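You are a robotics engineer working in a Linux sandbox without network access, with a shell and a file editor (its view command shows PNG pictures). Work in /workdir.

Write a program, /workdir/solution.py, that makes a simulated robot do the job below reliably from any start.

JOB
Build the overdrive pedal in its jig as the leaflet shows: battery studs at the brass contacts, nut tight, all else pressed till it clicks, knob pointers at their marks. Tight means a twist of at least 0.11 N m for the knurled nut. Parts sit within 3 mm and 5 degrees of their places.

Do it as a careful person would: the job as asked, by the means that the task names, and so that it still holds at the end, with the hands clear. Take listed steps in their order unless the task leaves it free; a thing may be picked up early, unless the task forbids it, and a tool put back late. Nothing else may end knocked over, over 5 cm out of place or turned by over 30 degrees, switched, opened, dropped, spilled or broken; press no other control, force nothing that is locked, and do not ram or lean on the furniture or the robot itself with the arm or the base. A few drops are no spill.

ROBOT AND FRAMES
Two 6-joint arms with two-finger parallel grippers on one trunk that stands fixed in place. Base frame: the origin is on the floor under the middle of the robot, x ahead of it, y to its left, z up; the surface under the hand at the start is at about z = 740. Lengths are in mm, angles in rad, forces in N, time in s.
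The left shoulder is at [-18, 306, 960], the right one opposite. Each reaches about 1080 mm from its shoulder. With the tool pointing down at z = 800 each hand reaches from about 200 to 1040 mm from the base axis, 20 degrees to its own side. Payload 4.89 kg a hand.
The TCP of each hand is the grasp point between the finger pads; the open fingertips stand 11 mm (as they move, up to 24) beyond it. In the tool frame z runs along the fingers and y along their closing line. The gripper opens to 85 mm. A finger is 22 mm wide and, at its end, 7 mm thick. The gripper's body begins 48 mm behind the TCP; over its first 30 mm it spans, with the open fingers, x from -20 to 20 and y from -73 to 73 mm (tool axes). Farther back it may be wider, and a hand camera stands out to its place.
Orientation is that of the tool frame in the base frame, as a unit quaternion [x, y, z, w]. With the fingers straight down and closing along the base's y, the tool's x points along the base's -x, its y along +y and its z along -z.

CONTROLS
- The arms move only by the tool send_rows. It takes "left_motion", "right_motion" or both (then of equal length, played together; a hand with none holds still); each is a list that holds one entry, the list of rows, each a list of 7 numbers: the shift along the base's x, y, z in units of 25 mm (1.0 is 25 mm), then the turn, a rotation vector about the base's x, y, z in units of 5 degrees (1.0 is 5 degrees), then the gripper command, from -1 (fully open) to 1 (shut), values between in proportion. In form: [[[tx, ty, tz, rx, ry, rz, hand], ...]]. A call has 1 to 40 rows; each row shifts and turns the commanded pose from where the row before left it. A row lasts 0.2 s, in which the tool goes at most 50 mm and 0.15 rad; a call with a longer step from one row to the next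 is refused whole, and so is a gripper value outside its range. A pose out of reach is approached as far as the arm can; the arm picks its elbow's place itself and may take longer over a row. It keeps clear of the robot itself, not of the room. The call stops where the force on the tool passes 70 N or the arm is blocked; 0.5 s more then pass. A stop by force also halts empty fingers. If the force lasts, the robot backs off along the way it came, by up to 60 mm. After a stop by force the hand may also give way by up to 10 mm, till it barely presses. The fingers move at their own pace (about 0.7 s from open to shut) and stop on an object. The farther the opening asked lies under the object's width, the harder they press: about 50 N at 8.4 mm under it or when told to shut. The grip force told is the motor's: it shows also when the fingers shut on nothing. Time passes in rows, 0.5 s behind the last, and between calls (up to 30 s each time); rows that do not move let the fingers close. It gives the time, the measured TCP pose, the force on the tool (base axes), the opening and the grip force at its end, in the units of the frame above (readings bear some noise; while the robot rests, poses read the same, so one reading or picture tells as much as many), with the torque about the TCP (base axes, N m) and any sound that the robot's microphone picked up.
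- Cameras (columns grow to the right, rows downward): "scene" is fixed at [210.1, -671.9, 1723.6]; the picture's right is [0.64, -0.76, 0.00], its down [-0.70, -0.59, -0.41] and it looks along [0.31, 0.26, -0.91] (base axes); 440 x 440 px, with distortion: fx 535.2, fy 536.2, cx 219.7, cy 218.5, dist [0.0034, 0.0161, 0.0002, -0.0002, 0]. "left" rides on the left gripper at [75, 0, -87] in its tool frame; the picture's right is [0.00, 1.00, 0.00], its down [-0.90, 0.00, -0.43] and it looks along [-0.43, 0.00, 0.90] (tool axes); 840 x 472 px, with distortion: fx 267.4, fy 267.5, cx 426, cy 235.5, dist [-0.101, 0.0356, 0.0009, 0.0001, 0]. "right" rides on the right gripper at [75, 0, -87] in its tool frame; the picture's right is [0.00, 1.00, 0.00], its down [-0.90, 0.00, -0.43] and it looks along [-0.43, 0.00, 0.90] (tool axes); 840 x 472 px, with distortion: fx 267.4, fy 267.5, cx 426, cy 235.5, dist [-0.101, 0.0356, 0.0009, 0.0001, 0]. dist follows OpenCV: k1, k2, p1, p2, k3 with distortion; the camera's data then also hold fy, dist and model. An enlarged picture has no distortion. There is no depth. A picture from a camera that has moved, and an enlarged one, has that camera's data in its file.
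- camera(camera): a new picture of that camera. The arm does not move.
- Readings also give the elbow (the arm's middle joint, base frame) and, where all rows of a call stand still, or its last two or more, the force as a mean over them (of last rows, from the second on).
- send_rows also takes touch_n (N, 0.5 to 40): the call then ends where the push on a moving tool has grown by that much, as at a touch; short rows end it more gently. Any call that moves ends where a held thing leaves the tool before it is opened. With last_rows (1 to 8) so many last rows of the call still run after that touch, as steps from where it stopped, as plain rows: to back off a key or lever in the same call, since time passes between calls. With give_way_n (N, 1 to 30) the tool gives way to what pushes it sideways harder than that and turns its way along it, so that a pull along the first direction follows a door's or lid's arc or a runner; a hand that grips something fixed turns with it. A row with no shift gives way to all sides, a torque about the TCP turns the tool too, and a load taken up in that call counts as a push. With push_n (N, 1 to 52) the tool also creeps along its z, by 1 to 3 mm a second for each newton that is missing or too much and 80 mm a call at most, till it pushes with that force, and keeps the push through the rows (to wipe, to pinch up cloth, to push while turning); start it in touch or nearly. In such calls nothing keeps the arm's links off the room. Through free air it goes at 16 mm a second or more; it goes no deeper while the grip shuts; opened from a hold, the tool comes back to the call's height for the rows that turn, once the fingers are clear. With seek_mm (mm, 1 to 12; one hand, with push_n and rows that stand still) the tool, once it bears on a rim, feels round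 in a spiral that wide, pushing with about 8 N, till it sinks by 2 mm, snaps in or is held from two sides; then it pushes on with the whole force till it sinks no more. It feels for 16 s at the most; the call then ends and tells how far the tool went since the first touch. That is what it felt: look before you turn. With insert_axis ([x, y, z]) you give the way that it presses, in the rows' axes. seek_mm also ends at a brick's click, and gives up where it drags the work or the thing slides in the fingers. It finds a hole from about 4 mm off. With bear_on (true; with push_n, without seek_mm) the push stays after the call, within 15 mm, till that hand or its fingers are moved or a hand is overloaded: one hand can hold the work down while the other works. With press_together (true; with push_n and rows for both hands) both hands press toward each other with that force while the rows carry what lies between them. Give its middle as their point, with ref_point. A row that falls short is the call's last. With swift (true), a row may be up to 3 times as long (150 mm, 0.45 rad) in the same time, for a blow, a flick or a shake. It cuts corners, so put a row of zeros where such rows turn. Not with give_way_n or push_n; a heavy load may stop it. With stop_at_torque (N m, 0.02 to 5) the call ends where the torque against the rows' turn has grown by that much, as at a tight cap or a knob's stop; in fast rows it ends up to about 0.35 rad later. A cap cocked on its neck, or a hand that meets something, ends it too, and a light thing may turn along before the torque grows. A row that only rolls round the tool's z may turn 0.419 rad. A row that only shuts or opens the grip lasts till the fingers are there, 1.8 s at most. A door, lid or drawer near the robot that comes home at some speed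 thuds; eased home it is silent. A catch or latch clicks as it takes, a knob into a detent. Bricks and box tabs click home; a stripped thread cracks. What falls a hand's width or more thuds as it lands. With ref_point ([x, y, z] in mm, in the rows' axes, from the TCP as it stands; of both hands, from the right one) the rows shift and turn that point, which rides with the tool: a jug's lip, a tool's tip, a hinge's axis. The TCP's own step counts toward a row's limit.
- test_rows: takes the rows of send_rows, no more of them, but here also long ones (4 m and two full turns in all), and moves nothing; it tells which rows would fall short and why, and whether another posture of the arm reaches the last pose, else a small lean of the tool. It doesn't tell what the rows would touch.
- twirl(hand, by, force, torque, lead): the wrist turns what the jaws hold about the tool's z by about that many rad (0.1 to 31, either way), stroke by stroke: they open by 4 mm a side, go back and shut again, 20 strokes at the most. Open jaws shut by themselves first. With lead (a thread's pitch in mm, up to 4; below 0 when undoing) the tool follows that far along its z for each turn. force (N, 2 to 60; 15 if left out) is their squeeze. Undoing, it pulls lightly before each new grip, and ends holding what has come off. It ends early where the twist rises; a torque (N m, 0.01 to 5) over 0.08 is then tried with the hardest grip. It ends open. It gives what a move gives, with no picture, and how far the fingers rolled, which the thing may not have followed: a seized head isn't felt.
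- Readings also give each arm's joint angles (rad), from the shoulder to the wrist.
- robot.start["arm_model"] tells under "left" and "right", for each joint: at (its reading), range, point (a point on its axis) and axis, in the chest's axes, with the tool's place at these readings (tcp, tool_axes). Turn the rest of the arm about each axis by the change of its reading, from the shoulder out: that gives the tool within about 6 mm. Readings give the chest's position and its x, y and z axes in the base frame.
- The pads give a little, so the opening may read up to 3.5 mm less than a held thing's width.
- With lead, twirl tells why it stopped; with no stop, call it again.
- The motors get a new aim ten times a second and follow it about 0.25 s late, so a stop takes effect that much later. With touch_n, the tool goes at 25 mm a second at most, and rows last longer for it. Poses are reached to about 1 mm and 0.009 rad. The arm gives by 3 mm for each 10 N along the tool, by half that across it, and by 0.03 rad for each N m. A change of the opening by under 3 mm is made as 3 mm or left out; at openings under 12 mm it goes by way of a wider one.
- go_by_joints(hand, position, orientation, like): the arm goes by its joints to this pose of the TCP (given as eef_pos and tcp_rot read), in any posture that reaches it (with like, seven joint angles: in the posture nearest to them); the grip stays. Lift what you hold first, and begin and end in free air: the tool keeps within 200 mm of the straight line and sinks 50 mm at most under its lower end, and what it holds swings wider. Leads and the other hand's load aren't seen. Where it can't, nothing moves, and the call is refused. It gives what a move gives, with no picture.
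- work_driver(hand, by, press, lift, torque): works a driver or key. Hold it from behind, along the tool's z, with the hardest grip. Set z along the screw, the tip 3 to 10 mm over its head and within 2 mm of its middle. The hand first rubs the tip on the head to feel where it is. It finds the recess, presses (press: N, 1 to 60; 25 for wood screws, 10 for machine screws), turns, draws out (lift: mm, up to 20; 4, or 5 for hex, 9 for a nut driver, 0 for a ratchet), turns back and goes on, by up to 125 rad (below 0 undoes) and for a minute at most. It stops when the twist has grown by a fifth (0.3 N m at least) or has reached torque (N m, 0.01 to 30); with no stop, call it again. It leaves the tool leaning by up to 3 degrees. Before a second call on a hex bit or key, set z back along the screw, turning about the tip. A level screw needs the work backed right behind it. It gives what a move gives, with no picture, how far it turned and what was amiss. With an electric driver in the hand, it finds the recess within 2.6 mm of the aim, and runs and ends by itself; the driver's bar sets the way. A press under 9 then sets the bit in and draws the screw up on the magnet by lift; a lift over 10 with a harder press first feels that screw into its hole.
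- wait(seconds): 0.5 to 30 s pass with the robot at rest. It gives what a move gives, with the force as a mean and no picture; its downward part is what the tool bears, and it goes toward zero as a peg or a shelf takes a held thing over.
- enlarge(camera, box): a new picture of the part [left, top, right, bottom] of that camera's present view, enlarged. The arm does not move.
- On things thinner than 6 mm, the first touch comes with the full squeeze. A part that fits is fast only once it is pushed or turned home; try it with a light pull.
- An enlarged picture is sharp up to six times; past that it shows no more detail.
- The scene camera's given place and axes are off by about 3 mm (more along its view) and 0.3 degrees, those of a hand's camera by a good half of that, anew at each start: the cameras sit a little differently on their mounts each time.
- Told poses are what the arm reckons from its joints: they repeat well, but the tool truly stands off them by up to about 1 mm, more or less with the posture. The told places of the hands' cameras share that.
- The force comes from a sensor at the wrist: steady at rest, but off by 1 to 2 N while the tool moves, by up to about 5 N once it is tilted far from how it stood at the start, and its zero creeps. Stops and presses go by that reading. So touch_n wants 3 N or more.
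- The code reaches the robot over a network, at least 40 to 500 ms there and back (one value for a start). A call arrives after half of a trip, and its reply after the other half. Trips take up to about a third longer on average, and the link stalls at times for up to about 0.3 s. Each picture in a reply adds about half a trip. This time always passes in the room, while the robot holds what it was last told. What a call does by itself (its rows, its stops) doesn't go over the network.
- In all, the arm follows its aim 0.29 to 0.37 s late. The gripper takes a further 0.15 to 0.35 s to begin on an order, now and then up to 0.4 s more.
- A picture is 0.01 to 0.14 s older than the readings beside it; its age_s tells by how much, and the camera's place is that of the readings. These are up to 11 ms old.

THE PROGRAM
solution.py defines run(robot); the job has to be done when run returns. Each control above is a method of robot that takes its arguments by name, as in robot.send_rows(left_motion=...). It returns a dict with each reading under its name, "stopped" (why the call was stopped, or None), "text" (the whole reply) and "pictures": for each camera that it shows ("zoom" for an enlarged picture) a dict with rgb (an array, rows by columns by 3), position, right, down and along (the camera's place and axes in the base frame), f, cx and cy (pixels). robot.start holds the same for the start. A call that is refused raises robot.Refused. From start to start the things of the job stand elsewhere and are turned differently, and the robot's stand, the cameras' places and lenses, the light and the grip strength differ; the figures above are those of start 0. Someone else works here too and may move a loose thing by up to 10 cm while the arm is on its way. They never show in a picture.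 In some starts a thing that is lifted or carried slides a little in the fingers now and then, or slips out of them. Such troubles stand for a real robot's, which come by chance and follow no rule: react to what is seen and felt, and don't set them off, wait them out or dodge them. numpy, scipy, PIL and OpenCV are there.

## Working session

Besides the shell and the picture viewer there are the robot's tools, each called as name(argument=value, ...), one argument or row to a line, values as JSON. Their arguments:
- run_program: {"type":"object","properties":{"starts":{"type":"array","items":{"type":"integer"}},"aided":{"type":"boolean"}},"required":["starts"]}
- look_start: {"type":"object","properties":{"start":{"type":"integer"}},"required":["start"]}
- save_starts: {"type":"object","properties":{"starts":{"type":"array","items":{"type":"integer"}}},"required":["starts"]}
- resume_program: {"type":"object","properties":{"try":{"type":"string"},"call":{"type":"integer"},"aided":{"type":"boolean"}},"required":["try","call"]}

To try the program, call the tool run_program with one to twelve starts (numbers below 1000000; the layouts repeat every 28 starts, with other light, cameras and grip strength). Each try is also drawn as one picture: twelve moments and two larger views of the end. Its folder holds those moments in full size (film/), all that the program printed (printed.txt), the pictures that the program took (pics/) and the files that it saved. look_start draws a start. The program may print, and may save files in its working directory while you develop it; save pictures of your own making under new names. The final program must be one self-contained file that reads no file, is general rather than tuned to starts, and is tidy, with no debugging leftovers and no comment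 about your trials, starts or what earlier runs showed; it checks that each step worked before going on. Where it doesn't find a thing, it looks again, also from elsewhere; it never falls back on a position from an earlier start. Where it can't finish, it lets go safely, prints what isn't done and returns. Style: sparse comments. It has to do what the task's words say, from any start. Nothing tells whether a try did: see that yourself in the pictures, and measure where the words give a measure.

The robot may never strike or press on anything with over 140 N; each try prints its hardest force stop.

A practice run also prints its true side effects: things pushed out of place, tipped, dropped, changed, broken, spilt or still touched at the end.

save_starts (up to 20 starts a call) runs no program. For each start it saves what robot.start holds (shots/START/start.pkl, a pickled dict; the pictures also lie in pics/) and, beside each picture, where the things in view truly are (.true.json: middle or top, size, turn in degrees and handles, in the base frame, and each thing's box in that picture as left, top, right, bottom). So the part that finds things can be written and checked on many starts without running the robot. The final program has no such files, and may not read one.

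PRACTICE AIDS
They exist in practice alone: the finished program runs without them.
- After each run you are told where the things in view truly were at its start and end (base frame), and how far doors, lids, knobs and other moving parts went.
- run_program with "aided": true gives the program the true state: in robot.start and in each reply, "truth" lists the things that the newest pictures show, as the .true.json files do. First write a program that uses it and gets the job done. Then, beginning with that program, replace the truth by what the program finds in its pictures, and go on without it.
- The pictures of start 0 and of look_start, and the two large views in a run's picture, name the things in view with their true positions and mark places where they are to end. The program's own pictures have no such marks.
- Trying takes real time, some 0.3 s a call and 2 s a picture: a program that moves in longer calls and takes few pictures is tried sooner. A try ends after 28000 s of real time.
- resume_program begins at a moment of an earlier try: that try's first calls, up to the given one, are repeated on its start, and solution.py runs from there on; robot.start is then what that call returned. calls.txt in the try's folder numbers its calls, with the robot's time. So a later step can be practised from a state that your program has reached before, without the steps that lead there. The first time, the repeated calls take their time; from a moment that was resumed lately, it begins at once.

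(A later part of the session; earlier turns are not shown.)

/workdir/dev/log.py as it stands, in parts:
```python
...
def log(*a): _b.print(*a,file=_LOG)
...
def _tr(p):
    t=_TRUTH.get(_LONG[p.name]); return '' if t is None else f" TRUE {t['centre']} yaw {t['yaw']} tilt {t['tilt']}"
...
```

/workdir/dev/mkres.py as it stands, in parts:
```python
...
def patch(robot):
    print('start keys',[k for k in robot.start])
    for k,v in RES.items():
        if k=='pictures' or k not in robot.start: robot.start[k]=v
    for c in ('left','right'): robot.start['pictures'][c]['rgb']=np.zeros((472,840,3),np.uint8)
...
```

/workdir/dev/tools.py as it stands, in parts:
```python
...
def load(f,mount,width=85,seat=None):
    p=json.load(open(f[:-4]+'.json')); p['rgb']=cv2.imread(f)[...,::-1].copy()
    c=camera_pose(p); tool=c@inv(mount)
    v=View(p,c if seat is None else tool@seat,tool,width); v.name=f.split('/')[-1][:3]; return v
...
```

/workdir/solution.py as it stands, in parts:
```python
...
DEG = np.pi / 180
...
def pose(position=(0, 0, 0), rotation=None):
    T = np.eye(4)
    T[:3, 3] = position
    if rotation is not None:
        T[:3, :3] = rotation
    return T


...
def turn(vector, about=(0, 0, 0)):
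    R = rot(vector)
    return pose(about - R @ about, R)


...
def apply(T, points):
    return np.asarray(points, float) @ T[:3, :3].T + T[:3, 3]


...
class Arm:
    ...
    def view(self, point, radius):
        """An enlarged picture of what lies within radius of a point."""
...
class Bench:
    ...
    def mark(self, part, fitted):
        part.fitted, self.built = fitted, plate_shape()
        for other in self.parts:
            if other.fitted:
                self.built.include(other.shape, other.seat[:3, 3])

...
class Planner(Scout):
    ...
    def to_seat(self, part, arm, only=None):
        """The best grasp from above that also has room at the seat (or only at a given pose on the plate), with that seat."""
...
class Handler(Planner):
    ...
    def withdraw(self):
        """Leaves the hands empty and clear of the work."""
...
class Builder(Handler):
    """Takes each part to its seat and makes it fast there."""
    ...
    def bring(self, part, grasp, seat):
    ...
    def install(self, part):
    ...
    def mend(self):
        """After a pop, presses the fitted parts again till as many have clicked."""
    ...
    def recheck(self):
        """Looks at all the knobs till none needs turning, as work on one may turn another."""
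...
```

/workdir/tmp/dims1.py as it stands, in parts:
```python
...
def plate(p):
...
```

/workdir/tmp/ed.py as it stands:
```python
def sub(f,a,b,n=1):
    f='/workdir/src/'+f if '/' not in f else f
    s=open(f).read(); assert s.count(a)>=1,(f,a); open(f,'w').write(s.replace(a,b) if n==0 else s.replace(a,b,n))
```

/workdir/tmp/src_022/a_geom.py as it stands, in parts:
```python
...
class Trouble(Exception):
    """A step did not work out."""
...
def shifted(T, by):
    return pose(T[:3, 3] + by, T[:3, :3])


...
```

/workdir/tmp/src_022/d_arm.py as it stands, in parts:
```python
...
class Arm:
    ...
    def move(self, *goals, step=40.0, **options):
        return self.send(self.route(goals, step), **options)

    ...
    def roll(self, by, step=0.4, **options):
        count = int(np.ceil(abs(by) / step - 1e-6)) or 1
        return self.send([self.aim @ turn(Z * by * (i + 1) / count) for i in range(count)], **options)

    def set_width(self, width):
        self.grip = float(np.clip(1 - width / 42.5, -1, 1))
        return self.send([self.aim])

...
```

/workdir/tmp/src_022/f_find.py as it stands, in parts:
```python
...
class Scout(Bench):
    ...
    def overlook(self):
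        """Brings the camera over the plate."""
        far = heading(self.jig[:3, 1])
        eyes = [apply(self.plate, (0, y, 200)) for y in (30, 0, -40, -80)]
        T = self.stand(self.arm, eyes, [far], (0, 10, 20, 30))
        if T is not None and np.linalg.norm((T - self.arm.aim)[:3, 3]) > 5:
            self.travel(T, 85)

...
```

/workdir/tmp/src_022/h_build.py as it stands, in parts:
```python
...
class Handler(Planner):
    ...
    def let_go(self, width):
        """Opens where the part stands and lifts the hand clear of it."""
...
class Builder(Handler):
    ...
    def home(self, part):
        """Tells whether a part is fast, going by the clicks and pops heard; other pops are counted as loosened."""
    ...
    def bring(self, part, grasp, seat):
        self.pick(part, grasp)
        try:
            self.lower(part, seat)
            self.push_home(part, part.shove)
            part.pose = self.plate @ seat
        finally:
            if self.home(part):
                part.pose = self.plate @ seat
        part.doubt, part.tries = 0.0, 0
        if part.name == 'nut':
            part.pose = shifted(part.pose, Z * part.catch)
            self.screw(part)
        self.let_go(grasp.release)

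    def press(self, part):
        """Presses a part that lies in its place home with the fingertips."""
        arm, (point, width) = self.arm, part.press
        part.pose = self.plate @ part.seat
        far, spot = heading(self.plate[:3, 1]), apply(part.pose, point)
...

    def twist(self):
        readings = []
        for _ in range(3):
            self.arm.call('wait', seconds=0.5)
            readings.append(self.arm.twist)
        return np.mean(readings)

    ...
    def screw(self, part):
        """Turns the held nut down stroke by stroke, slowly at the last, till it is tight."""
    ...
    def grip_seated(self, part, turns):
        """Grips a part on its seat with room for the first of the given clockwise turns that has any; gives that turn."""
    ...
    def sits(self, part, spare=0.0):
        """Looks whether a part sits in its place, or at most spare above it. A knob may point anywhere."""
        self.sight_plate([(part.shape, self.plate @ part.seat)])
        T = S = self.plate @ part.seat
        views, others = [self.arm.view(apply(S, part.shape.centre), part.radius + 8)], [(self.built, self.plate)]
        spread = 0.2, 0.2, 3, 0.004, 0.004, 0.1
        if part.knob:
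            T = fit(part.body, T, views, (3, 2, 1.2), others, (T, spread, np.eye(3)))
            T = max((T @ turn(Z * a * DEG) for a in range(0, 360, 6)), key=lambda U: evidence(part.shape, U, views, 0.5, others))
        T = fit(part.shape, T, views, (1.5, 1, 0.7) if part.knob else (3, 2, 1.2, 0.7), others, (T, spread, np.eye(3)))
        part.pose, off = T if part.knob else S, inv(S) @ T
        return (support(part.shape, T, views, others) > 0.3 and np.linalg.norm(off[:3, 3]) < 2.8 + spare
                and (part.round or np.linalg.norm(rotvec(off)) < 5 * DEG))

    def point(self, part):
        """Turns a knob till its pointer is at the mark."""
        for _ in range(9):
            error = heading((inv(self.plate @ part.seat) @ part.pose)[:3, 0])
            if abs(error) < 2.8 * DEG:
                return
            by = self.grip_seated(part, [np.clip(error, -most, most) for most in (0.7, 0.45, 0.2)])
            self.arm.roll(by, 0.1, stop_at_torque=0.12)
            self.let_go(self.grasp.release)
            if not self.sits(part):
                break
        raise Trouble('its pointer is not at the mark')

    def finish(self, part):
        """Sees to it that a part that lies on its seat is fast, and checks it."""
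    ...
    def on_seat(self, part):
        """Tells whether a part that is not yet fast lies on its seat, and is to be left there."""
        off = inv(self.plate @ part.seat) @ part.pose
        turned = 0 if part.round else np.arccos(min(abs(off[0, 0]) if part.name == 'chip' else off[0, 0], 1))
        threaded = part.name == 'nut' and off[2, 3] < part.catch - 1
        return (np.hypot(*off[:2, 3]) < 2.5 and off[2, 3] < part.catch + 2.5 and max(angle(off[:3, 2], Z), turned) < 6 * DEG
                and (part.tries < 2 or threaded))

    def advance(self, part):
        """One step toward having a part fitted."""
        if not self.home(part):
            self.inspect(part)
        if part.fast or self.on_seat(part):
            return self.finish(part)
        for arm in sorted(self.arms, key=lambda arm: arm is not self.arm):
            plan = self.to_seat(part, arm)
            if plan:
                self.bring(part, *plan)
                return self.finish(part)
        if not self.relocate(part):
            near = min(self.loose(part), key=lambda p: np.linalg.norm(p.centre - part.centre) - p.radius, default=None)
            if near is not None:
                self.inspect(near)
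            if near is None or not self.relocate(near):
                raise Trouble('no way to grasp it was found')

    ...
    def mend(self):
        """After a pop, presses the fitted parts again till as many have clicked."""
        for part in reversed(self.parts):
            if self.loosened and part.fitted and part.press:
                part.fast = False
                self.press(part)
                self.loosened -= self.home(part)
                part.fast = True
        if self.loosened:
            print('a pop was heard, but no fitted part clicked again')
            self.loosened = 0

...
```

```bash
cd /workdir && python3 - <<'E'
exec(open('tmp/ed.py').read())
sub('h_build.py',"""            self.screw(part)
        self.let_go(grasp.release)

""","""            self.screw(part)
        pushed_home = self.home(part)
        self.let_go(grasp.release)
        if self.home(part) and not pushed_home:
            self.press_again(part)

""")
sub('h_build.py',"""    def twist(self):
""","""    def press_again(self, part):
        \"\"\"Presses a part that has clicked before; tells whether it clicked anew.\"\"\"
        part.fast = False
        try:
            self.press(part)
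            return self.home(part)
        finally:
            part.fast = True

    def twist(self):
""")
sub('h_build.py',"""                part.fast = False
                self.press(part)
                self.loosened -= self.home(part)
                part.fast = True
""","""                self.loosened -= self.press_again(part)
""")
E
grep -n -A4 '#274 t431' runs/022_start77/log.txt | cut -c1-160; sed -n 270,280p runs/022_start77/calls.txt | cut -c1-150
```

```text
432:   #274 t431.0 r send_rows 1  [599.4, -419.7, 824.2] lean 0 q6 -0.25 F [0.5, -0.4, -0.8] M -0.01 w 29.6 heard: snap
433-   #275 t433.4 r send_rows 9 {'touch_n': 12} [599.7, -419.9, 869.4] lean 0 q6 -0.25 F [0.2, -0.5, -1.1] M -0.03 w 29.6 
434-> sits cap
435-> sight_plate
436-   #276 t433.4 r enlarge  {'camera': 'right', 'box': [324, 142, 527, 346]}
270 425.2 s send_rows
271 426.7 s send_rows
272 428.2 s send_rows
273 429.7 s send_rows
274 431.0 s send_rows
275 433.4 s send_rows
276 433.5 s enlarge
277 433.7 s enlarge
278 435.5 s send_rows
279 435.6 s enlarge
280 437.5 s send_rows
```

save_starts(
  starts=[77],
)

```text
shots/77: start.pkl, pics/000_scene.true.json, pics/000_right.true.json, pics/000_left.true.json
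```

```bash
cd /workdir && ./py dev/mkres.py 77 && cat > dev/mkstate.py <<'E'
# usage: ./py dev/mkstate.py RUN START CALL -> dev/_st.py with restore(robot) giving a Builder in the state of that picture call
import sys,pickle,numpy as np
run,start,call=sys.argv[1:4]
S=pickle.load(open(f'/workdir/runs/{run}_start{start}/states.pkl','rb'))[int(call)]
def pl(o):
    if isinstance(o,dict): return {k:pl(v) for k,v in o.items()}
    if isinstance(o,(list,tuple,np.ndarray)): return [pl(v) for v in o]
    return o.item() if isinstance(o,np.generic) else o
open('/workdir/dev/_st.py','w').write('ST='+repr(pl(S))+'''
def restore(robot):
    patch(robot); B=Builder(robot); A=lambda v:None if v is None else np.array(v)
    B.jig,B.plate,B.leaflet=A(ST['jig']),A(ST['plate']),A(ST['leaflet'])
    B.arm=arm=next(a for a in B.arms if a.side==ST['side']); arm.mount,arm.told_mount,arm.calibrated=A(ST['mount']),A(ST['told']),True
    arm.grip=float(np.clip(1-arm.width/42.5,-1,1))
    for p,(T,d,f) in zip(B.parts,ST['parts']):
        p.pose,p.doubt=A(T),d
        if f: p.fast=True; B.mark(p,True)
    return B
''')
E
./py dev/mkstate.py 022 77 277 && cat > dev/e5.py <<'E'

MAXT,MAXS=12,1100
def tell(B,p,tag):
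    B.arm.view(apply(B.plate@p.seat,p.shape.centre),p.radius+8); log('**',tag,p.name,_tr(p))
def _run(robot):
    B=restore(robot); cap=B.parts[5]; cap.fast=True
    tell(B,cap,'before'); log('** clicked anew',B.press_again(cap)); tell(B,cap,'after')
    B.install(cap)
    errs={'red knob':25,'blue knob':-70,'yellow knob':150}; bring=B.bring
    def bad(part,grasp,seat):
        e=errs.pop(part.name,0)
        if e:
            part.pose=part.pose@turn(Z*e*DEG); grasp,seat=B.to_seat(part,B.arm)
        return bring(part,grasp,seat)
    ch=B.check_hold
    B.check_hold=lambda:True
    B.bring=bad
    for p in B.parts[6:]:
        B.install(p); B.mend()
    B.recheck(); B.withdraw()
E
python3 build.py dev/log.py dev/_res.py dev/_st.py dev/e5.py && python3 -c "import ast;ast.parse(open('solution.py').read())" && cat build.py
```

```text
['stopped', 'text', 't', 'left_eef_pos', 'left_tcp_rot', 'left_wrist_force', 'left_moment', 'left_grip_width', 'left_finger_force', 'left_joint angles', 'left_elbow', 'right_eef_pos', 'right_tcp_rot', 'right_wrist_force', 'right_moment', 'right_grip_width', 'right_finger_force', 'right_joint angles', 'right_elbow', 'chest position', 'chest axes', 'pictures', 'arm_model']
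import glob,sys
s=''.join(open(f).read() for f in sorted(glob.glob('src/*.py')))
for f in sys.argv[1:]: s+='\n'+open(f).read()
open('solution.py','w').write(s)
```

resume_program(
  try="022_start77",
  call=275,
  aided=true,
)

```text
start 77: the program ran to its end; ended at 860 s after 313 calls; force stops 0; side effects: none; picture: runs/024_start77/film.png
truly, at the start (base frame, mm): block battery middle [595.0, -132.0, 759.0], turned -16.0 degrees; circuit board middle [570.0, -275.0, 777.0], turned 42.0 degrees; amplifier chip middle [530.0, -414.0, 755.0], turned -117.0 degrees; pedal cover middle [694.0, -536.0, 765.0], turned 43.0 degrees; knurled nut middle [544.0, -513.0, 755.0], turned -83.0 degrees; foot switch cap middle [586.0, -731.0, 757.0], turned 63.0 degrees; red knob middle [584.0, -533.0, 759.0], turned -164.0 degrees; yellow knob middle [560.0, -684.0, 759.0], turned -60.0 degrees; blue knob middle [688.0, -654.0, 759.0], turned -36.0 degrees; pedal kit board middle [596.0, -421.0, 749.0], turned -90.0 degrees; pedal base plate middle [616.0, -421.0, 760.0], turned -90.0 degrees; yellow kids t-shirt middle [812.0, 27.0, 767.0], its own corners (two of the hem, then the upper outer ends) [[743.0, 43.0, 741.0], [878.0, 138.0, 747.0], [888.0, 1.0, 742.0], [810.0, 14.0, 741.0]], the middle of its top edge [874.0, -1.0, 746.0], 20% lying open
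truly, at the end (base frame, mm): block battery middle [574.0, -421.0, 764.0], turned -89.0 degrees; circuit board middle [632.0, -421.0, 785.0], turned -90.0 degrees; amplifier chip middle [619.0, -421.0, 773.0], turned -90.0 degrees; pedal cover middle [617.0, -421.0, 770.0], turned -90.0 degrees; knurled nut middle [600.0, -421.0, 789.0], turned -74.0 degrees; foot switch cap middle [599.0, -421.0, 805.0], turned 58.0 degrees; red knob middle [663.0, -406.0, 794.0], turned -90.0 degrees; yellow knob middle [637.0, -421.0, 794.0], turned -90.0 degrees; blue knob middle [663.0, -436.0, 794.0], turned -90.0 degrees; pedal base plate middle [617.0, -421.0, 760.0], turned -90.0 degrees; pedal leaflet middle [897.0, -341.0, 873.0], turned -95.0 degrees; pedal kit board middle [597.0, -421.0, 749.0], turned -90.0 degrees
0 start keys ['stopped', 'text', 't', 'left_eef_pos', 'left_tcp_rot', 'left_wrist_f
738 yellow knob: the fingers met something
```

```bash
cd /workdir; head -n 30 runs/024_start77/log.txt | cut -c1-190; grep -E '^(<|!!) *(sits|point|to_seat|press|lower|yellow)|heard|stop_at' runs/024_start77/log.txt | cut -c1-190
```

```text
!! start keys ['stopped', 'text', 't', 'left_eef_pos', 'left_tcp_rot', 'left_wrist_force', 'left_moment', 'left_grip_width', 'left_finger_force', 'left_joint angles', 'left_elbow', 'right_ee
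   #1 t433.4 r enlarge  {'camera': 'right', 'box': [389, 200, 461, 272]}
** before cap  TRUE [599.0, -420.0, 805.0] yaw 58.0 tilt 0
> press cap
   #2 t435.5 r send_rows 2  [598.9, -420.5, 881.2] lean 0 q6 -0.26 F [0.0, -0.1, -0.8] M -0.04 w 0.0 
   #3 t438.9 r send_rows 13 {'touch_n': 6} [599.4, -420.9, 835.4] lean 0 q6 -0.26 F [0.7, -0.3, -0.3] M -0.01 w 0.0 stopped in row 13 (right hand): TOUCH
   #4 t440.4 r send_rows 4 {'push_n': 10} [599.3, -420.8, 835.3] lean 0 q6 -0.26 F [0.0, -0.7, 10.7] M 0.00 w 0.0 
   #5 t441.9 r send_rows 4 {'push_n': 20} [599.3, -420.8, 835.2] lean 0 q6 -0.26 F [-2.2, -0.4, 19.9] M 0.00 w 0.0 
   #6 t443.4 r send_rows 4 {'push_n': 31} [599.2, -420.9, 835.1] lean 0 q6 -0.26 F [-1.3, 1.5, 31.5] M -0.01 w 0.0 
   #7 t444.9 r send_rows 4 {'push_n': 42} [599.2, -420.8, 835.1] lean 1 q6 -0.26 F [-4.5, -0.4, 40.9] M 0.00 w 0.0 
   #8 t446.3 r send_rows 4 {'push_n': 52} [599.1, -420.9, 835.0] lean 1 q6 -0.26 F [-3.3, 1.2, 52.3] M -0.00 w 0.0 
   #9 t447.6 r send_rows 3  [599.1, -420.9, 834.9] lean 1 q6 -0.26 F [-4.9, 1.6, 59.5] M 0.02 w 0.0 
   #10 t449.1 r send_rows 4 {'push_n': 2} [599.3, -420.8, 835.4] lean 0 q6 -0.26 F [3.6, -1.8, 5.4] M 0.01 w 0.0 
   #11 t451.8 r send_rows 10 {'touch_n': 12} [597.1, -419.8, 880.6] lean 0 q6 -0.26 F [0.0, 0.1, -0.8] M -0.03 w 0.0 
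< press cpu 0.1 False
** clicked anew False
   #12 t451.8 r enlarge  {'camera': 'right', 'box': [389, 197, 461, 269]}
** after cap  TRUE [599.0, -420.0, 805.0] yaw 58.0 tilt 0
> sits cap
> sight_plate
   #13 t451.8 r enlarge  {'camera': 'right', 'box': [329, 145, 521, 337]}
      support in sight_plate: 0.69 at [ 616.99 -420.39  751.67] yaw -89.7 tilt 0.0
< sight_plate cpu 0.1 [ 616.99 -420.39  751.67] yaw -89.7 tilt 0.0
   #14 t451.8 r enlarge  {'camera': 'right', 'box': [389, 197, 461, 269]}
      support in sits: 0.77 at [ 599.47 -420.34  799.26] yaw -89.7 tilt 0.0
< sits cpu 0.1 True [599.5, -420.5, 804.2] yaw -89.7 tilt 0.0 TRUE [599.0, -420.0, 805.0] yaw 58.0 tilt 0
> close_look red knob
   #15 t454.0 r send_rows 2  [608.0, -433.1, 843.9] lean 0 q6 -0.27 F [-0.7, -0.6, -0.8] M -0.01 w 85.3 
   #16 t454.0 r enlarge  {'camera': 'right', 'box': [242, 157, 316, 230]}
   #17 t456.0 r send_rows 6  [607.3, -632.9, 843.8] lean 0 q6 -0.60 F [-0.4, 0.1, -1.1] M -0.01 w 85.3 
< press cpu 0.1 False
< sits cpu 0.1 True [599.5, -420.5, 804.2] yaw -89.7 tilt 0.0 TRUE [599.0, -420.0, 805.0] yaw 58.0 tilt 0
< to_seat cpu 0.6 right w 16.3 open 26.8 tool [ 0.    0.   28.79] yaw -13.4 tilt 180.0 pick lean 0
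< to_seat cpu 0.6 right w 16.3 open 26.8 tool [ 0.    0.   28.79] yaw -38.4 tilt 180.0 pick lean 0
< lower cpu 0.2 [0.26 0.29 1.2 ] yaw -0.3 tilt 0.2
   #33 t479.1 r send_rows 4 {'push_n': 20} [663.2, -405.1, 815.2] lean 0 q6 -1.10 F [-1.4, 2.0, 20.0] M -0.01 w 15.9 heard: snap
< sits cpu 0.3 True [663.1, -405.6, 794.6] yaw -115.1 tilt 0.2 TRUE [663.0, -406.0, 794.0] yaw -115.0 tilt 0
< to_seat cpu 0.8 right w 16.3 open 26.8 tool [ 0.    0.   30.79] yaw -7.5 tilt 180.0 pick lean 0
   #43 t493.2 r send_rows 5 {'stop_at_torque': 0.12} [663.0, -405.2, 817.5] lean 0 q6 -1.64 F [0.2, 0.1, -0.4] M -0.03 w 15.9 
< sits cpu 0.2 True [663.2, -405.5, 794.5] yaw -89.5 tilt 0.2 TRUE [663.0, -406.0, 794.0] yaw -90.0 tilt 0
< point cpu 1.2 [663.2, -405.5, 794.5] yaw -89.5 tilt 0.2
< to_seat cpu 0.8 right w 16.3 open 26.8 tool [ 0.    0.   28.79] yaw -144.9 tilt 180.0 pick lean 0
< to_seat cpu 0.8 right w 16.3 open 26.8 tool [ 0.    0.   28.79] yaw -29.9 tilt 180.0 pick lean 0
< lower cpu 0.2 [-0.01  0.02  1.32] yaw 0.3 tilt 0.2
< sits cpu 0.2 True [663.0, -435.1, 795.5] yaw -18.8 tilt 0.2 TRUE [663.0, -435.0, 795.0] yaw -19.0 tilt 0
   #74 t540.4 r send_rows 4 {'push_n': 20} [664.0, -435.7, 825.4] lean 0 q6 -1.83 F [0.0, -1.1, 19.3] M 0.01 w 0.0 heard: snap
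< press cpu 0.1 True
< sits cpu 0.3 True [663.3, -434.9, 794.4] yaw -18.9 tilt 0.2 TRUE [663.0, -435.0, 794.0] yaw -19.0 tilt 0
< to_seat cpu 0.7 right w 16.3 open 26.8 tool [ 0.    0.   30.79] yaw -54.9 tilt 180.0 pick lean 0
   #83 t552.4 r send_rows 7 {'stop_at_torque': 0.12} [663.0, -435.2, 817.3] lean 0 q6 -1.97 F [0.1, 0.2, -0.5] M -0.02 w 15.9 stopped in row 3 (right hand): the torque grew by the amount ask
< sits cpu 0.3 True [663.0, -435.0, 794.4] yaw -27.0 tilt 0.3 TRUE [663.0, -435.0, 794.0] yaw -27.0 tilt 0
< to_seat cpu 0.7 right w 16.3 open 26.8 tool [ 0.    0.   30.79] yaw -52.1 tilt 180.0 pick lean 0
   #93 t565.6 r send_rows 7 {'stop_at_torque': 0.12} [662.9, -434.9, 817.4] lean 1 q6 -1.89 F [0.1, 0.0, -0.7] M -0.02 w 15.9 stopped in row 3 (right hand): the torque grew by the amount ask
< sits cpu 0.2 True [663.3, -434.9, 794.5] yaw -33.9 tilt 0.3 TRUE [663.0, -435.0, 794.0] yaw -34.0 tilt 0
< to_seat cpu 0.6 right w 16.3 open 26.8 tool [ 0.    0.   30.79] yaw -47.7 tilt 180.0 pick lean 0
   #105 t579.9 r send_rows 7 {'stop_at_torque': 0.12} [663.2, -435.9, 817.3] lean 0 q6 -1.84 F [0.0, 0.0, -0.8] M -0.02 w 16.5 stopped in row 3 (right hand): the torque grew by the amount as
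< sits cpu 0.3 True [663.2, -434.9, 794.5] yaw -41.0 tilt 0.4 TRUE [663.0, -435.0, 794.0] yaw -41.0 tilt 0
< to_seat cpu 0.7 right w 16.3 open 26.8 tool [ 0.    0.   30.79] yaw -42.3 tilt 180.0 pick lean 0
   #114 t590.9 r send_rows 7 {'stop_at_torque': 0.12} [662.9, -435.0, 817.3] lean 1 q6 -1.83 F [0.4, 0.0, -0.7] M -0.01 w 16.5 stopped in row 3 (right hand): the torque grew by the amount as
< sits cpu 0.3 True [663.2, -434.7, 794.5] yaw -47.1 tilt 0.3 TRUE [663.0, -435.0, 794.0] yaw -47.0 tilt 0
< to_seat cpu 0.7 right w 16.3 open 26.8 tool [ 0.    0.   30.79] yaw -28.9 tilt 180.0 pick lean 0
   #126 t605.4 r send_rows 7 {'stop_at_torque': 0.12} [663.2, -435.7, 817.2] lean 0 q6 -1.94 F [0.2, 0.2, -1.4] M -0.03 w 16.5 stopped in row 3 (right hand): the torque grew by the amount as
< sits cpu 0.2 True [663.4, -434.7, 794.4] yaw -54.3 tilt 0.3 TRUE [663.0, -435.0, 794.0] yaw -55.0 tilt 0
< to_seat cpu 0.7 right w 16.3 open 26.8 tool [ 0.    0.   30.79] yaw -26.1 tilt 180.0 pick lean 0
   #135 t619.0 r send_rows 7 {'stop_at_torque': 0.12} [662.9, -435.5, 817.0] lean 0 q6 -1.38 F [-0.5, -0.1, -0.9] M 0.02 w 16.5 
< sits cpu 0.2 True [663.3, -435.3, 794.6] yaw -89.5 tilt 0.3 TRUE [663.0, -435.0, 794.0] yaw -90.0 tilt 0
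< point cpu 6.4 [663.3, -435.3, 794.6] yaw -89.5 tilt 0.3
< to_seat cpu 0.7 right w 16.3 open 26.8 tool [ 0.    0.   28.79] yaw -89.5 tilt 180.0 pick lean 0
< to_seat cpu 0.8 right w 16.3 open 26.8 tool [ 0.    0.   28.79] yaw 90.5 tilt 180.0 pick lean 0
< lower cpu 0.3 [-0.29  0.36  1.16] yaw 0.2 tilt 0.1
   #157 t654.7 r send_rows 4 {'push_n': 20} [636.9, -419.8, 815.2] lean 1 q6 2.88 F [-3.7, -0.1, 17.9] M 0.00 w 16.5 heard: snap
< sits cpu 0.2 True [637.4, -420.3, 794.4] yaw 120.2 tilt 0.3 TRUE [637.0, -420.0, 794.0] yaw 120.0 tilt 0
< to_seat cpu 0.5 right w 16.3 open 26.8 tool [ 0.    0.   33.79] yaw -111.7 tilt 180.0 pick lean 0
   #167 t669.4 r send_rows 7 {'stop_at_torque': 0.12} [637.4, -419.7, 820.2] lean 0 q6 2.06 F [-0.4, 0.6, -1.1] M -0.03 w 15.9 
< sits cpu 0.3 True [637.4, -420.6, 794.6] yaw 159.7 tilt 0.4 TRUE [637.0, -421.0, 794.0] yaw 160.0 tilt 0
< to_seat cpu 0.6 right w 16.3 open 26.8 tool [ 0.    0.   33.79] yaw -152.5 tilt 180.0 pick lean 0
   #176 t681.5 r send_rows 7 {'stop_at_torque': 0.12} [637.7, -421.1, 820.4] lean 0 q6 2.68 F [-0.1, 0.5, -0.9] M 0.01 w 16.5 stopped in row 3 (right hand): the torque grew by the amount ask
< sits cpu 0.3 True [637.6, -421.3, 794.4] yaw 166.3 tilt 0.4 TRUE [637.0, -421.0, 794.0] yaw 166.0 tilt 0
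< to_seat cpu 0.6 right w 16.3 open 26.8 tool [ 0.    0.   33.79] yaw -163.6 tilt 180.0 pick lean 0
   #188 t695.9 r send_rows 7 {'stop_at_torque': 0.12} [636.7, -421.1, 820.1] lean 0 q6 2.77 F [-0.1, 0.2, -0.8] M 0.01 w 15.9 stopped in row 3 (right hand): the torque grew by the amount ask
< sits cpu 0.3 True [637.5, -421.2, 794.5] yaw 171.5 tilt 0.3 TRUE [637.0, -421.0, 794.0] yaw 171.0 tilt 0
< to_seat cpu 0.5 right w 16.3 open 20.8 tool [ 0.    0.   30.79] yaw -41.4 tilt 180.0 pick lean 0
   #198 t711.1 r send_rows 7 {'stop_at_torque': 0.12} [636.5, -421.0, 817.0] lean 0 q6 0.50 F [0.4, -0.5, -0.5] M 0.01 w 16.5 stopped in row 3 (right hand): the torque grew by the amount ask
< sits cpu 0.3 True [637.0, -420.6, 794.7] yaw 177.0 tilt 0.3 TRUE [637.0, -421.0, 794.0] yaw 178.0 tilt 0
< to_seat cpu 0.6 right w 16.3 open 26.8 tool [ 0.    0.   30.79] yaw 15.4 tilt 180.0 pick lean 0
   #208 t726.2 r send_rows 7 {'stop_at_torque': 0.12} [636.8, -420.5, 816.5] lean 0 q6 -1.15 F [0.0, 0.7, -0.7] M -0.03 w 15.9 
< sits cpu 0.3 True [637.2, -420.7, 794.3] yaw -143.3 tilt 0.3 TRUE [637.0, -421.0, 794.0] yaw -143.0 tilt 0
< to_seat cpu 0.6 right w 16.3 open 20.8 tool [ 0.    0.   30.79] yaw -87.3 tilt 180.0 pick lean 0
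!! yellow knob: the fingers met something
< sits cpu 0.2 True [637.2, -420.3, 792.5] yaw -35.8 tilt 0.0 TRUE [637.0, -421.0, 794.0] yaw -143.0 tilt 0
< to_seat cpu 0.6 right w 16.3 open 26.8 tool [ 0.    0.   33.79] yaw -147.5 tilt 180.0 pick lean 0
   #238 t764.3 r send_rows 7 {'stop_at_torque': 0.12} [637.3, -420.4, 818.2] lean 1 q6 0.26 F [1.0, 0.5, -1.4] M -0.04 w 16.5 stopped in row 6 (right hand): the torque grew by the amount ask
< sits cpu 0.3 True [636.8, -421.3, 793.6] yaw -168.2 tilt 0.1 TRUE [637.0, -421.0, 794.0] yaw -168.0 tilt 0
< to_seat cpu 0.6 right w 16.3 open 20.8 tool [ 0.    0.   33.79] yaw -56.3 tilt 180.0 pick lean 0
   #249 t777.7 r send_rows 7 {'stop_at_torque': 0.12} [636.8, -420.8, 819.7] lean 0 q6 0.41 F [0.7, -0.7, -0.6] M 0.01 w 16.5 stopped in row 3 (right hand): the torque grew by the amount ask
< sits cpu 0.2 True [636.6, -421.3, 793.9] yaw -161.1 tilt 0.3 TRUE [637.0, -421.0, 794.0] yaw -161.0 tilt 0
< to_seat cpu 0.5 right w 16.3 open 26.8 tool [ 0.    0.   30.79] yaw -9.7 tilt 180.0 pick lean 0
   #258 t791.0 r send_rows 7 {'stop_at_torque': 0.12} [636.8, -420.9, 816.5] lean 0 q6 -0.79 F [-0.2, 0.3, -0.5] M 0.01 w 15.9 stopped in row 6 (right hand): the torque grew by the amount as
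< sits cpu 0.3 True [637.0, -421.7, 793.6] yaw -138.3 tilt 0.1 TRUE [637.0, -421.0, 794.0] yaw -137.0 tilt 0
< to_seat cpu 0.5 right w 16.3 open 20.8 tool [ 0.    0.   30.79] yaw -93.8 tilt 180.0 pick lean 0
   #269 t806.5 r send_rows 7 {'stop_at_torque': 0.12} [636.9, -420.6, 816.1] lean 0 q6 0.56 F [0.1, -0.3, -1.0] M 0.01 w 16.5 stopped in row 3 (right hand): the torque grew by the amount ask
< sits cpu 0.3 True [637.0, -420.7, 793.6] yaw -130.6 tilt 0.3 TRUE [637.0, -421.0, 794.0] yaw -131.0 tilt 0
< to_seat cpu 0.6 right w 16.3 open 22.8 tool [ 0.    0.   30.79] yaw -35.7 tilt 180.0 pick lean 0
   #281 t821.7 r send_rows 7 {'stop_at_torque': 0.12} [636.4, -421.1, 816.4] lean 0 q6 -0.55 F [0.2, 0.0, -1.2] M 0.02 w 15.9 stopped in row 3 (right hand): the torque grew by the amount ask
< sits cpu 0.2 True [637.2, -421.6, 793.7] yaw -127.8 tilt 0.1 TRUE [637.0, -421.0, 794.0] yaw -127.0 tilt 0
< to_seat cpu 0.6 right w 16.3 open 20.8 tool [ 0.    0.   30.79] yaw -106.1 tilt 180.0 pick lean 0
   #292 t837.6 r send_rows 7 {'stop_at_torque': 0.12} [637.2, -420.9, 816.0] lean 0 q6 0.33 F [0.3, -0.9, -0.2] M 0.02 w 15.9 stopped in row 6 (right hand): the torque grew by the amount ask
< sits cpu 0.2 True [636.9, -421.1, 793.6] yaw -104.7 tilt 0.2 TRUE [637.0, -421.0, 794.0] yaw -105.0 tilt 0
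< to_seat cpu 0.5 right w 16.3 open 26.8 tool [ 0.    0.   30.79] yaw -82.5 tilt 180.0 pick lean 0
   #301 t849.7 r send_rows 3 {'stop_at_torque': 0.12} [637.3, -421.7, 816.7] lean 1 q6 -0.38 F [1.5, 2.6, -1.0] M -0.02 w 15.9 
< sits cpu 0.2 True [637.2, -421.6, 793.6] yaw -90.0 tilt 0.0 TRUE [637.0, -421.0, 794.0] yaw -90.0 tilt 0
< point cpu 6.8 [637.2, -421.6, 793.6] yaw -90.0 tilt 0.0
< sits cpu 0.2 True [663.1, -406.5, 794.1] yaw -89.6 tilt 0.1 TRUE [663.0, -406.0, 794.0] yaw -90.0 tilt 0
< point cpu 0.0 [663.1, -406.5, 794.1] yaw -89.6 tilt 0.1
< sits cpu 0.2 True [663.2, -436.4, 794.2] yaw -89.2 tilt 0.1 TRUE [663.0, -436.0, 794.0] yaw -90.0 tilt 0
< point cpu 0.0 [663.2, -436.4, 794.2] yaw -89.2 tilt 0.1
< sits cpu 0.2 True [637.3, -421.7, 794.7] yaw -89.9 tilt 0.1 TRUE [637.0, -421.0, 794.0] yaw -90.0 tilt 0
< point cpu 0.0 [637.3, -421.7, 794.7] yaw -89.9 tilt 0.1
```

```bash
cd /workdir && python3 - <<'E'
exec(open('tmp/ed.py').read())
sub('h_build.py',"""        pushed_home = self.home(part)
        self.let_go(grasp.release)
        if self.home(part) and not pushed_home:
            self.press_again(part)
""","""        self.let_go(grasp.release)
""")
sub('h_build.py',"self.arm.roll(by, 0.1, stop_at_torque=0.12)","self.arm.roll(by, 0.07, stop_at_torque=0.3)")
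sub('h_build.py',"""        if part.fast or self.on_seat(part):
            return self.finish(part)""","""        if part.fast or self.on_seat(part):
            self.overlook()
            return self.finish(part)""")
sub('h_build.py',"""                if part.knob:
                    self.overlook()
                    self.mark""","""                if part.knob:
                    self.mark""")
E
cat > dev/e5.py <<'E'

MAXT,MAXS=12,900
def tell(B,p,tag):
    B.arm.view(B.plate[:3,3],80); log('**',tag,p.name,_tr(p),'cover',_tr(B.parts[3]))
def _run(robot):
    B=restore(robot); cap=B.parts[5]; cap.fast=True; cap.pose=B.plate@cap.seat
    tell(B,cap,'before'); B.grip_seated(cap,[0]); a=B.arm; T=a.aim
    for k in (1.5,3):
        a.move(shifted(T,Z*k),step=1); tell(B,cap,f'pulled {k}')
    a.move(T,step=1); B.let_go(30); tell(B,cap,'after')
    B.install(cap)
    errs={'yellow knob':150}; bring=B.bring
    def bad(part,grasp,seat):
        e=errs.pop(part.name,0)
        if e:
            part.pose=part.pose@turn(Z*e*DEG); grasp,seat=B.to_seat(part,B.arm); B.check_hold=lambda:True
        return bring(part,grasp,seat)
    B.bring=bad
    drops={'red knob':(5,-25),'blue knob':(-4,3)}; lu=B.line_up
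    def dropping(part,seat):
        g=lu(part,seat); d=drops.pop(part.name,None)
        if d:
            a.move(shifted(a.aim,B.plate[:3,:3]@(*d,22))); a.set_width(30); a.set_width(0); raise Trouble('injected drop')
        return g
    B.line_up=dropping
    for p in B.parts[6:]:
        B.install(p); B.mend()
    B.recheck(); B.withdraw()
E
python3 build.py dev/log.py dev/_res.py dev/_st.py dev/e5.py
```

```text
(no output)
```

resume_program(
  try="022_start77",
  call=275,
  aided=true,
)

```text
start 77: the program crashed; ended at 716 s after 222 calls; force stops 0; side effects: none; picture: runs/025_start77/film.png
truly, at the start (base frame, mm): block battery middle [595.0, -132.0, 759.0], turned -16.0 degrees; circuit board middle [570.0, -275.0, 777.0], turned 42.0 degrees; amplifier chip middle [530.0, -414.0, 755.0], turned -117.0 degrees; pedal cover middle [694.0, -536.0, 765.0], turned 43.0 degrees; knurled nut middle [544.0, -513.0, 755.0], turned -83.0 degrees; foot switch cap middle [586.0, -731.0, 757.0], turned 63.0 degrees; red knob middle [584.0, -533.0, 759.0], turned -164.0 degrees; yellow knob middle [560.0, -684.0, 759.0], turned -60.0 degrees; blue knob middle [688.0, -654.0, 759.0], turned -36.0 degrees; pedal kit board middle [596.0, -421.0, 749.0], turned -90.0 degrees; pedal base plate middle [616.0, -421.0, 760.0], turned -90.0 degrees; yellow kids t-shirt middle [812.0, 27.0, 767.0], its own corners (two of the hem, then the upper outer ends) [[743.0, 43.0, 741.0], [878.0, 138.0, 747.0], [888.0, 1.0, 742.0], [810.0, 14.0, 741.0]], the middle of its top edge [874.0, -1.0, 746.0], 20% lying open
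truly, at the end (base frame, mm): circuit board middle [631.0, -420.0, 785.0], turned -90.0 degrees; pedal cover middle [617.0, -420.0, 770.0], turned -90.0 degrees; knurled nut middle [599.0, -420.0, 789.0], turned -74.0 degrees; foot switch cap middle [599.0, -420.0, 805.0], turned 58.0 degrees; red knob middle [663.0, -405.0, 794.0], turned -89.0 degrees; yellow knob middle [561.0, -684.0, 759.0], turned -60.0 degrees; blue knob middle [692.0, -419.0, 759.0], turned -84.0 degrees; pedal leaflet middle [897.0, -341.0, 873.0], turned -95.0 degrees; pedal base plate middle [617.0, -420.0, 760.0], turned -90.0 degrees; pedal kit board middle [596.0, -421.0, 749.0], turned -90.0 degrees; yellow kids t-shirt middle [812.0, 27.0, 767.0], its own corners (two of the hem, then the upper outer ends) [[743.0, 43.0, 741.0], [878.0, 138.0, 747.0], [888.0, 1.0, 742.0], [810.0, 14.0, 741.0]], the middle of its top edge [874.0, -1.0, 746.0], 20% lying open
0 start keys ['stopped', 'text', 't', 'left_eef_pos', 'left_tcp_rot', 'left_wrist_f
451 cap: it does not sit in its place
469 cap: it does not sit in its place
505 red knob: it has slipped in the fingers
564 red knob: injected drop
674 blue knob: injected drop
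Traceback (most recent call last):
  File "solution.py", line 2021, in run
    try: _run(robot)
         ~~~~^^^^^^^
  File "solution.py", line 2126, in _run
    B.install(p); B.mend()
    ~~~~~~~~~^^^
  File "solution.py", line 1949, in install
    self.advance(part)
    ~~~~~~~~~~~~^^^^^^
  File "solution.py", line 1936, in advance
    if not self.relocate(part):
           ~~~~~~~~~~~~~^^^^^^
  File "solution.py", line 1638, in relocate
    plans = [self.to_mat(part, arm) for arm in self.arms]
             ~~~~~~~~~~~^^^^^^^^^^^
  File "solution.py", line 2048, in g
    t0=_time.process_time(); log('>',name,*[x.name for x in a if isinstance(x,Part)]); r=f(self,*a,**k); log('<',name,f'cpu {_time.process_time()-t0:.1f}',after(self,r,*a)); return r
                                                                                                                                                           ~~~~~^^^^^^^^^^^
  File "solution.py", line 2058, in <lambda>
    _wrap(Planner,'to_mat',lambda s,r,*a:f'{r[0]:.1f} {_g(r[1])} -> {show(r[2])}')
                                                                     ~~~~^^^^^^
  File "solution.py", line 2085, in show
    def show(T): return f'{np.round(T[:3,3],2)} yaw {np.degrees(heading(T[:3,0])):.1f} tilt {np.degrees(angle(T[:3,2],Z)):.1f}'
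                                    ~^^^^^^
TypeError: 'NoneType' object is not subscriptable
```

```bash
cd /workdir; sed -i "s/^def show(T): return f'{np.round(T\[:3,3\],2)} yaw.*$//" dev/mkres.py; ./py dev/mkres.py 77 >/dev/null; head -n 52 runs/025_start77/log.txt | cut -c1-190; grep -E '^(<|!!) *(sits|point|to_seat|to_mat|close_look|press|lower|yellow|red|blue|check)|heard|stop_at|certainty' runs/025_start77/log.txt | cut -c1-190
```

```text
!! start keys ['stopped', 'text', 't', 'left_eef_pos', 'left_tcp_rot', 'left_wrist_force', 'left_moment', 'left_grip_width', 'left_finger_force', 'left_joint angles', 'left_elbow', 'right_ee
   #1 t433.4 r enlarge  {'camera': 'right', 'box': [330, 132, 521, 323]}
** before cap  TRUE [599.0, -420.0, 805.0] yaw 58.0 tilt 0 cover  TRUE [617.0, -420.0, 770.0] yaw -90.0 tilt 0
> to_seat cap
< to_seat cpu 1.0 right w 21 open 31.5 tool [ 0.    0.   26.15] yaw -90.0 tilt 180.0 pick lean 0
> grip cap
   #2 t436.6 r send_rows 2  [599.0, -420.6, 869.5] lean 0 q6 -0.26 F [-0.3, 0.0, -1.4] M -0.03 w 32.8 
   #3 t436.6 r enlarge  {'camera': 'right', 'box': [390, 201, 462, 273]}
      support in grip: 0.78 at [ 599.86 -419.91  798.11] yaw -89.8 tilt 0.1
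   #4 t439.4 r send_rows 10 {'touch_n': 7} [599.7, -419.8, 823.6] lean 0 q6 -0.25 F [-0.5, 0.1, -1.1] M -0.00 w 32.8 
   #5 t440.9 r send_rows 1  [599.8, -419.8, 823.6] lean 0 q6 -0.25 F [-0.4, -0.2, -0.7] M -0.01 w 20.9 
< grip cpu 0.1 [-6.000e-02  1.000e-02  2.549e+01] yaw -89.9 tilt 179.9
   #6 t442.0 r send_rows 2  [600.0, -419.8, 824.6] lean 0 q6 -0.25 F [0.0, 0.1, -3.7] M -0.00 w 20.9 
   #7 t442.0 r enlarge  {'camera': 'right', 'box': [308, 137, 542, 371]}
** pulled 1.5 cap  TRUE [599.0, -420.0, 806.0] yaw 58.0 tilt 0 cover  TRUE [617.0, -420.0, 771.0] yaw -90.0 tilt 0
   #8 t443.2 r send_rows 2  [599.8, -419.8, 826.2] lean 0 q6 -0.25 F [-0.1, 0.2, -3.6] M -0.02 w 20.9 
   #9 t443.2 r enlarge  {'camera': 'right', 'box': [309, 138, 541, 369]}
** pulled 3 cap  TRUE [599.0, -420.0, 808.0] yaw 58.0 tilt 0 cover  TRUE [617.0, -420.0, 772.0] yaw -90.0 tilt 0
   #10 t444.6 r send_rows 3  [599.8, -420.0, 824.0] lean 0 q6 -0.25 F [0.1, -0.3, -3.2] M -0.01 w 20.9 
   #11 t445.9 r send_rows 1  [599.8, -419.9, 825.2] lean 0 q6 -0.26 F [-0.4, -0.2, -1.0] M -0.02 w 29.9 
   #12 t448.4 r send_rows 9 {'touch_n': 12} [599.6, -419.8, 869.3] lean 0 q6 -0.26 F [-0.3, -0.1, -1.3] M -0.03 w 29.9 
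   #13 t448.4 r enlarge  {'camera': 'right', 'box': [328, 132, 520, 323]}
** after cap  TRUE [599.0, -420.0, 805.0] yaw 58.0 tilt 0 cover  TRUE [617.0, -420.0, 770.0] yaw -90.0 tilt 0
   #14 t450.6 r send_rows 4  [720.3, -419.7, 865.2] lean 0 q6 -0.20 F [-0.3, 0.2, -0.8] M -0.02 w 85.3 
> sits cap
> sight_plate
   #15 t450.6 r enlarge  {'camera': 'right', 'box': [256, 0, 592, 336]}
      support in sight_plate: 0.70 at [ 617.25 -420.2   751.76] yaw -89.7 tilt 0.2
< sight_plate cpu 0.1 [ 617.25 -420.2   751.76] yaw -89.7 tilt 0.2
   #16 t450.6 r enlarge  {'camera': 'right', 'box': [362, 0, 485, 123]}
      support in sits: 0.78 at [ 599.51 -420.18  801.34] yaw -89.7 tilt 0.1
< sits cpu 0.2 False [599.6, -420.3, 804.2] yaw -89.7 tilt 0.2 TRUE [599.0, -420.0, 805.0] yaw 58.0 tilt 0
!! cap: it does not sit in its place
> free_hand
   #17 t452.9 r send_rows 6 {'touch_n': 12} [720.3, -419.7, 895.4] lean 0 q6 -0.20 F [0.5, 0.0, -1.4] M -0.03 w 85.3 
< free_hand cpu 0.0 
> refit_jig
   #18 t455.0 r send_rows 7  [524.2, -419.4, 1078.9] lean 10 q6 -0.31 F [-0.1, 0.5, -1.4] M -0.03 w 85.3 
   #19 t455.0 r enlarge  {'camera': 'right', 'box': [504, 0, 757, 252]}
   #20 t455.0 r enlarge  {'camera': 'right', 'box': [500, 155, 665, 320]}
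   #21 t455.0 r enlarge  {'camera': 'right', 'box': [320, 7, 531, 219]}
   #22 t455.0 r enlarge  {'camera': 'right', 'box': [354, 166, 499, 311]}
   #23 t455.0 r enlarge  {'camera': 'right', 'box': [98, 0, 347, 249]}
   #24 t455.0 r enlarge  {'camera': 'right', 'box': [189, 157, 352, 321]}
> calibrate
   #25 t459.2 r send_rows 10  [588.5, -466.1, 844.3] lean 0 q6 -1.39 F [-0.4, -0.5, -1.1] M -0.02 w 84.7 
   #26 t459.2 r enlarge  {'camera': 'right', 'box': [293, 176, 553, 436]}
   #27 t462.1 r send_rows 10  [661.1, -419.4, 884.5] lean 0 q6 -0.23 F [-0.5, -0.1, -1.0] M -0.02 w 85.3 
   #28 t462.1 r enlarge  {'camera': 'right', 'box': [289, 21, 559, 291]}
   #29 t465.0 r send_rows 10  [588.5, -374.5, 843.8] lean 0 q6 0.87 F [-0.1, -0.4, -0.8] M -0.01 w 85.3 
   #30 t465.0 r enlarge  {'camera': 'right', 'box': [298, 175, 559, 436]}
< calibrate cpu 1.0 [ 617.02 -420.18  751.  ] yaw -89.6 tilt 0.0 mount [-1.45 -0.06  1.34]
< to_seat cpu 1.0 right w 21 open 31.5 tool [ 0.    0.   26.15] yaw -90.0 tilt 180.0 pick lean 0
< sits cpu 0.2 False [599.6, -420.3, 804.2] yaw -89.7 tilt 0.2 TRUE [599.0, -420.0, 805.0] yaw 58.0 tilt 0
< sits cpu 0.1 False [599.5, -420.0, 803.6] yaw -89.7 tilt 0.1 TRUE [599.0, -420.0, 805.0] yaw 58.0 tilt 0
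< sits cpu 0.2 True [599.4, -420.3, 803.6] yaw -89.7 tilt 0.0 TRUE [599.0, -420.0, 805.0] yaw 58.0 tilt 0
      certainty in close_look: 0.74 at [ 584.45 -532.74  750.46] yaw -164.5 tilt 0.0
< close_look cpu 1.4 True [584.5, -532.9, 758.6] yaw -164.5 tilt 0.0 TRUE [584.0, -533.0, 759.0] yaw -164.0 tilt 0
< to_seat cpu 0.9 right w 16.3 open 26.8 tool [ 0.    0.   28.79] yaw -9.1 tilt 180.0 pick lean 0
< check_hold cpu 0.2 False [ 1.46  0.03 29.33] yaw -9.7 tilt 161.9 centre [ 662.3 -409.4  828.9] TRUE [663.0, -404.0, 875.0] yaw -77.0 tilt 3
!! red knob: it has slipped in the fingers
      certainty in close_look: 0.63 at [ 522.37 -421.09  749.72] yaw -159.4 tilt 0.0
< close_look cpu 1.6 True [522.4, -421.2, 757.8] yaw -159.4 tilt 0.0 TRUE [522.0, -421.0, 759.0] yaw -160.0 tilt 0
< to_seat cpu 0.7 right w 16.3 open 26.8 tool [ 0.    0.   28.79] yaw 171.4 tilt 180.0 pick lean 0
< check_hold cpu 0.2 True [ 0.41 -0.42 28.86] yaw 170.8 tilt 179.7 centre [ 662.3 -404.9  830.3] TRUE [663.0, -405.0, 831.0] yaw -90.0 tilt 0
!! red knob: injected drop
      certainty in close_look: 0.27 at [ 659.29 -413.03  795.61] yaw -176.3 tilt 33.6
< close_look cpu 2.8 False [638.0, -410.1, 804.9] yaw -89.6 tilt 0.5 TRUE [666.0, -351.0, 759.0] yaw -49.0 tilt 0
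      certainty in close_look: 0.70 at [ 666.62 -351.45  749.85] yaw -48.4 tilt 0.0
< close_look cpu 1.6 True [666.7, -351.4, 758.0] yaw -48.4 tilt 0.0 TRUE [666.0, -351.0, 759.0] yaw -49.0 tilt 0
< to_seat cpu 0.5 right w 16.3 open 26.8 tool [ 0.    0.   28.79] yaw 97.7 tilt 180.0 pick lean 0
< check_hold cpu 0.2 True [ 0.11 -0.71 28.34] yaw 98.4 tilt 179.4 centre [ 663.7 -405.4  829.6] TRUE [664.0, -406.0, 830.0] yaw -90.0 tilt 0
< lower cpu 0.4 [ 0.12 -0.02  1.09] yaw 0.2 tilt 0.4
   #158 t636.5 r send_rows 4 {'push_n': 20} [663.0, -404.6, 812.7] lean 0 q6 2.79 F [-4.6, 0.9, 20.1] M 0.01 w 15.9 heard: snap
< sits cpu 0.2 True [662.9, -404.5, 793.0] yaw -89.1 tilt 0.1 TRUE [663.0, -405.0, 794.0] yaw -89.0 tilt 0
< point cpu 0.0 [662.9, -404.5, 793.0] yaw -89.1 tilt 0.1
      certainty in close_look: 0.70 at [ 689.05 -653.74  750.2 ] yaw -36.0 tilt 0.0
< close_look cpu 1.3 True [689.1, -653.6, 758.3] yaw -36.0 tilt 0.0 TRUE [689.0, -654.0, 759.0] yaw -36.0 tilt 0
< to_seat cpu 0.8 right w 16.3 open 26.8 tool [ 0.    0.   28.79] yaw -144.7 tilt 180.0 pick lean 0
< check_hold cpu 0.1 True [ 0.14 -0.52 28.58] yaw -145.3 tilt 179.8 centre [ 662.1 -434.5  829.4] TRUE [662.0, -435.0, 830.0] yaw -89.0 tilt 1
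!! blue knob: injected drop
      certainty in close_look: 0.30 at [ 657.07 -418.86  800.91] yaw -89.2 tilt 12.9
< close_look cpu 2.6 False [665.9, -431.4, 804.7] yaw -90.0 tilt 0.5 TRUE [692.0, -419.0, 759.0] yaw -84.0 tilt 180
      certainty in close_look: 0.70 at [ 692.05 -418.32  766.28] yaw -89.8 tilt 180.0
< close_look cpu 1.6 True [691.9, -418.3, 758.2] yaw -89.8 tilt 180.0 TRUE [692.0, -419.0, 759.0] yaw -84.0 tilt 180
< to_seat cpu 0.0 None
< to_seat cpu 0.0 None
< to_mat cpu 4.4 -11.9 right w 16.3 open 22.8 tool [ -1.59  -9.54 -13.95] yaw -99.4 tilt 12.0 pick lean 12 -> [ 500.48 -425.49  763.28] yaw -53.1 tilt 106.3
```

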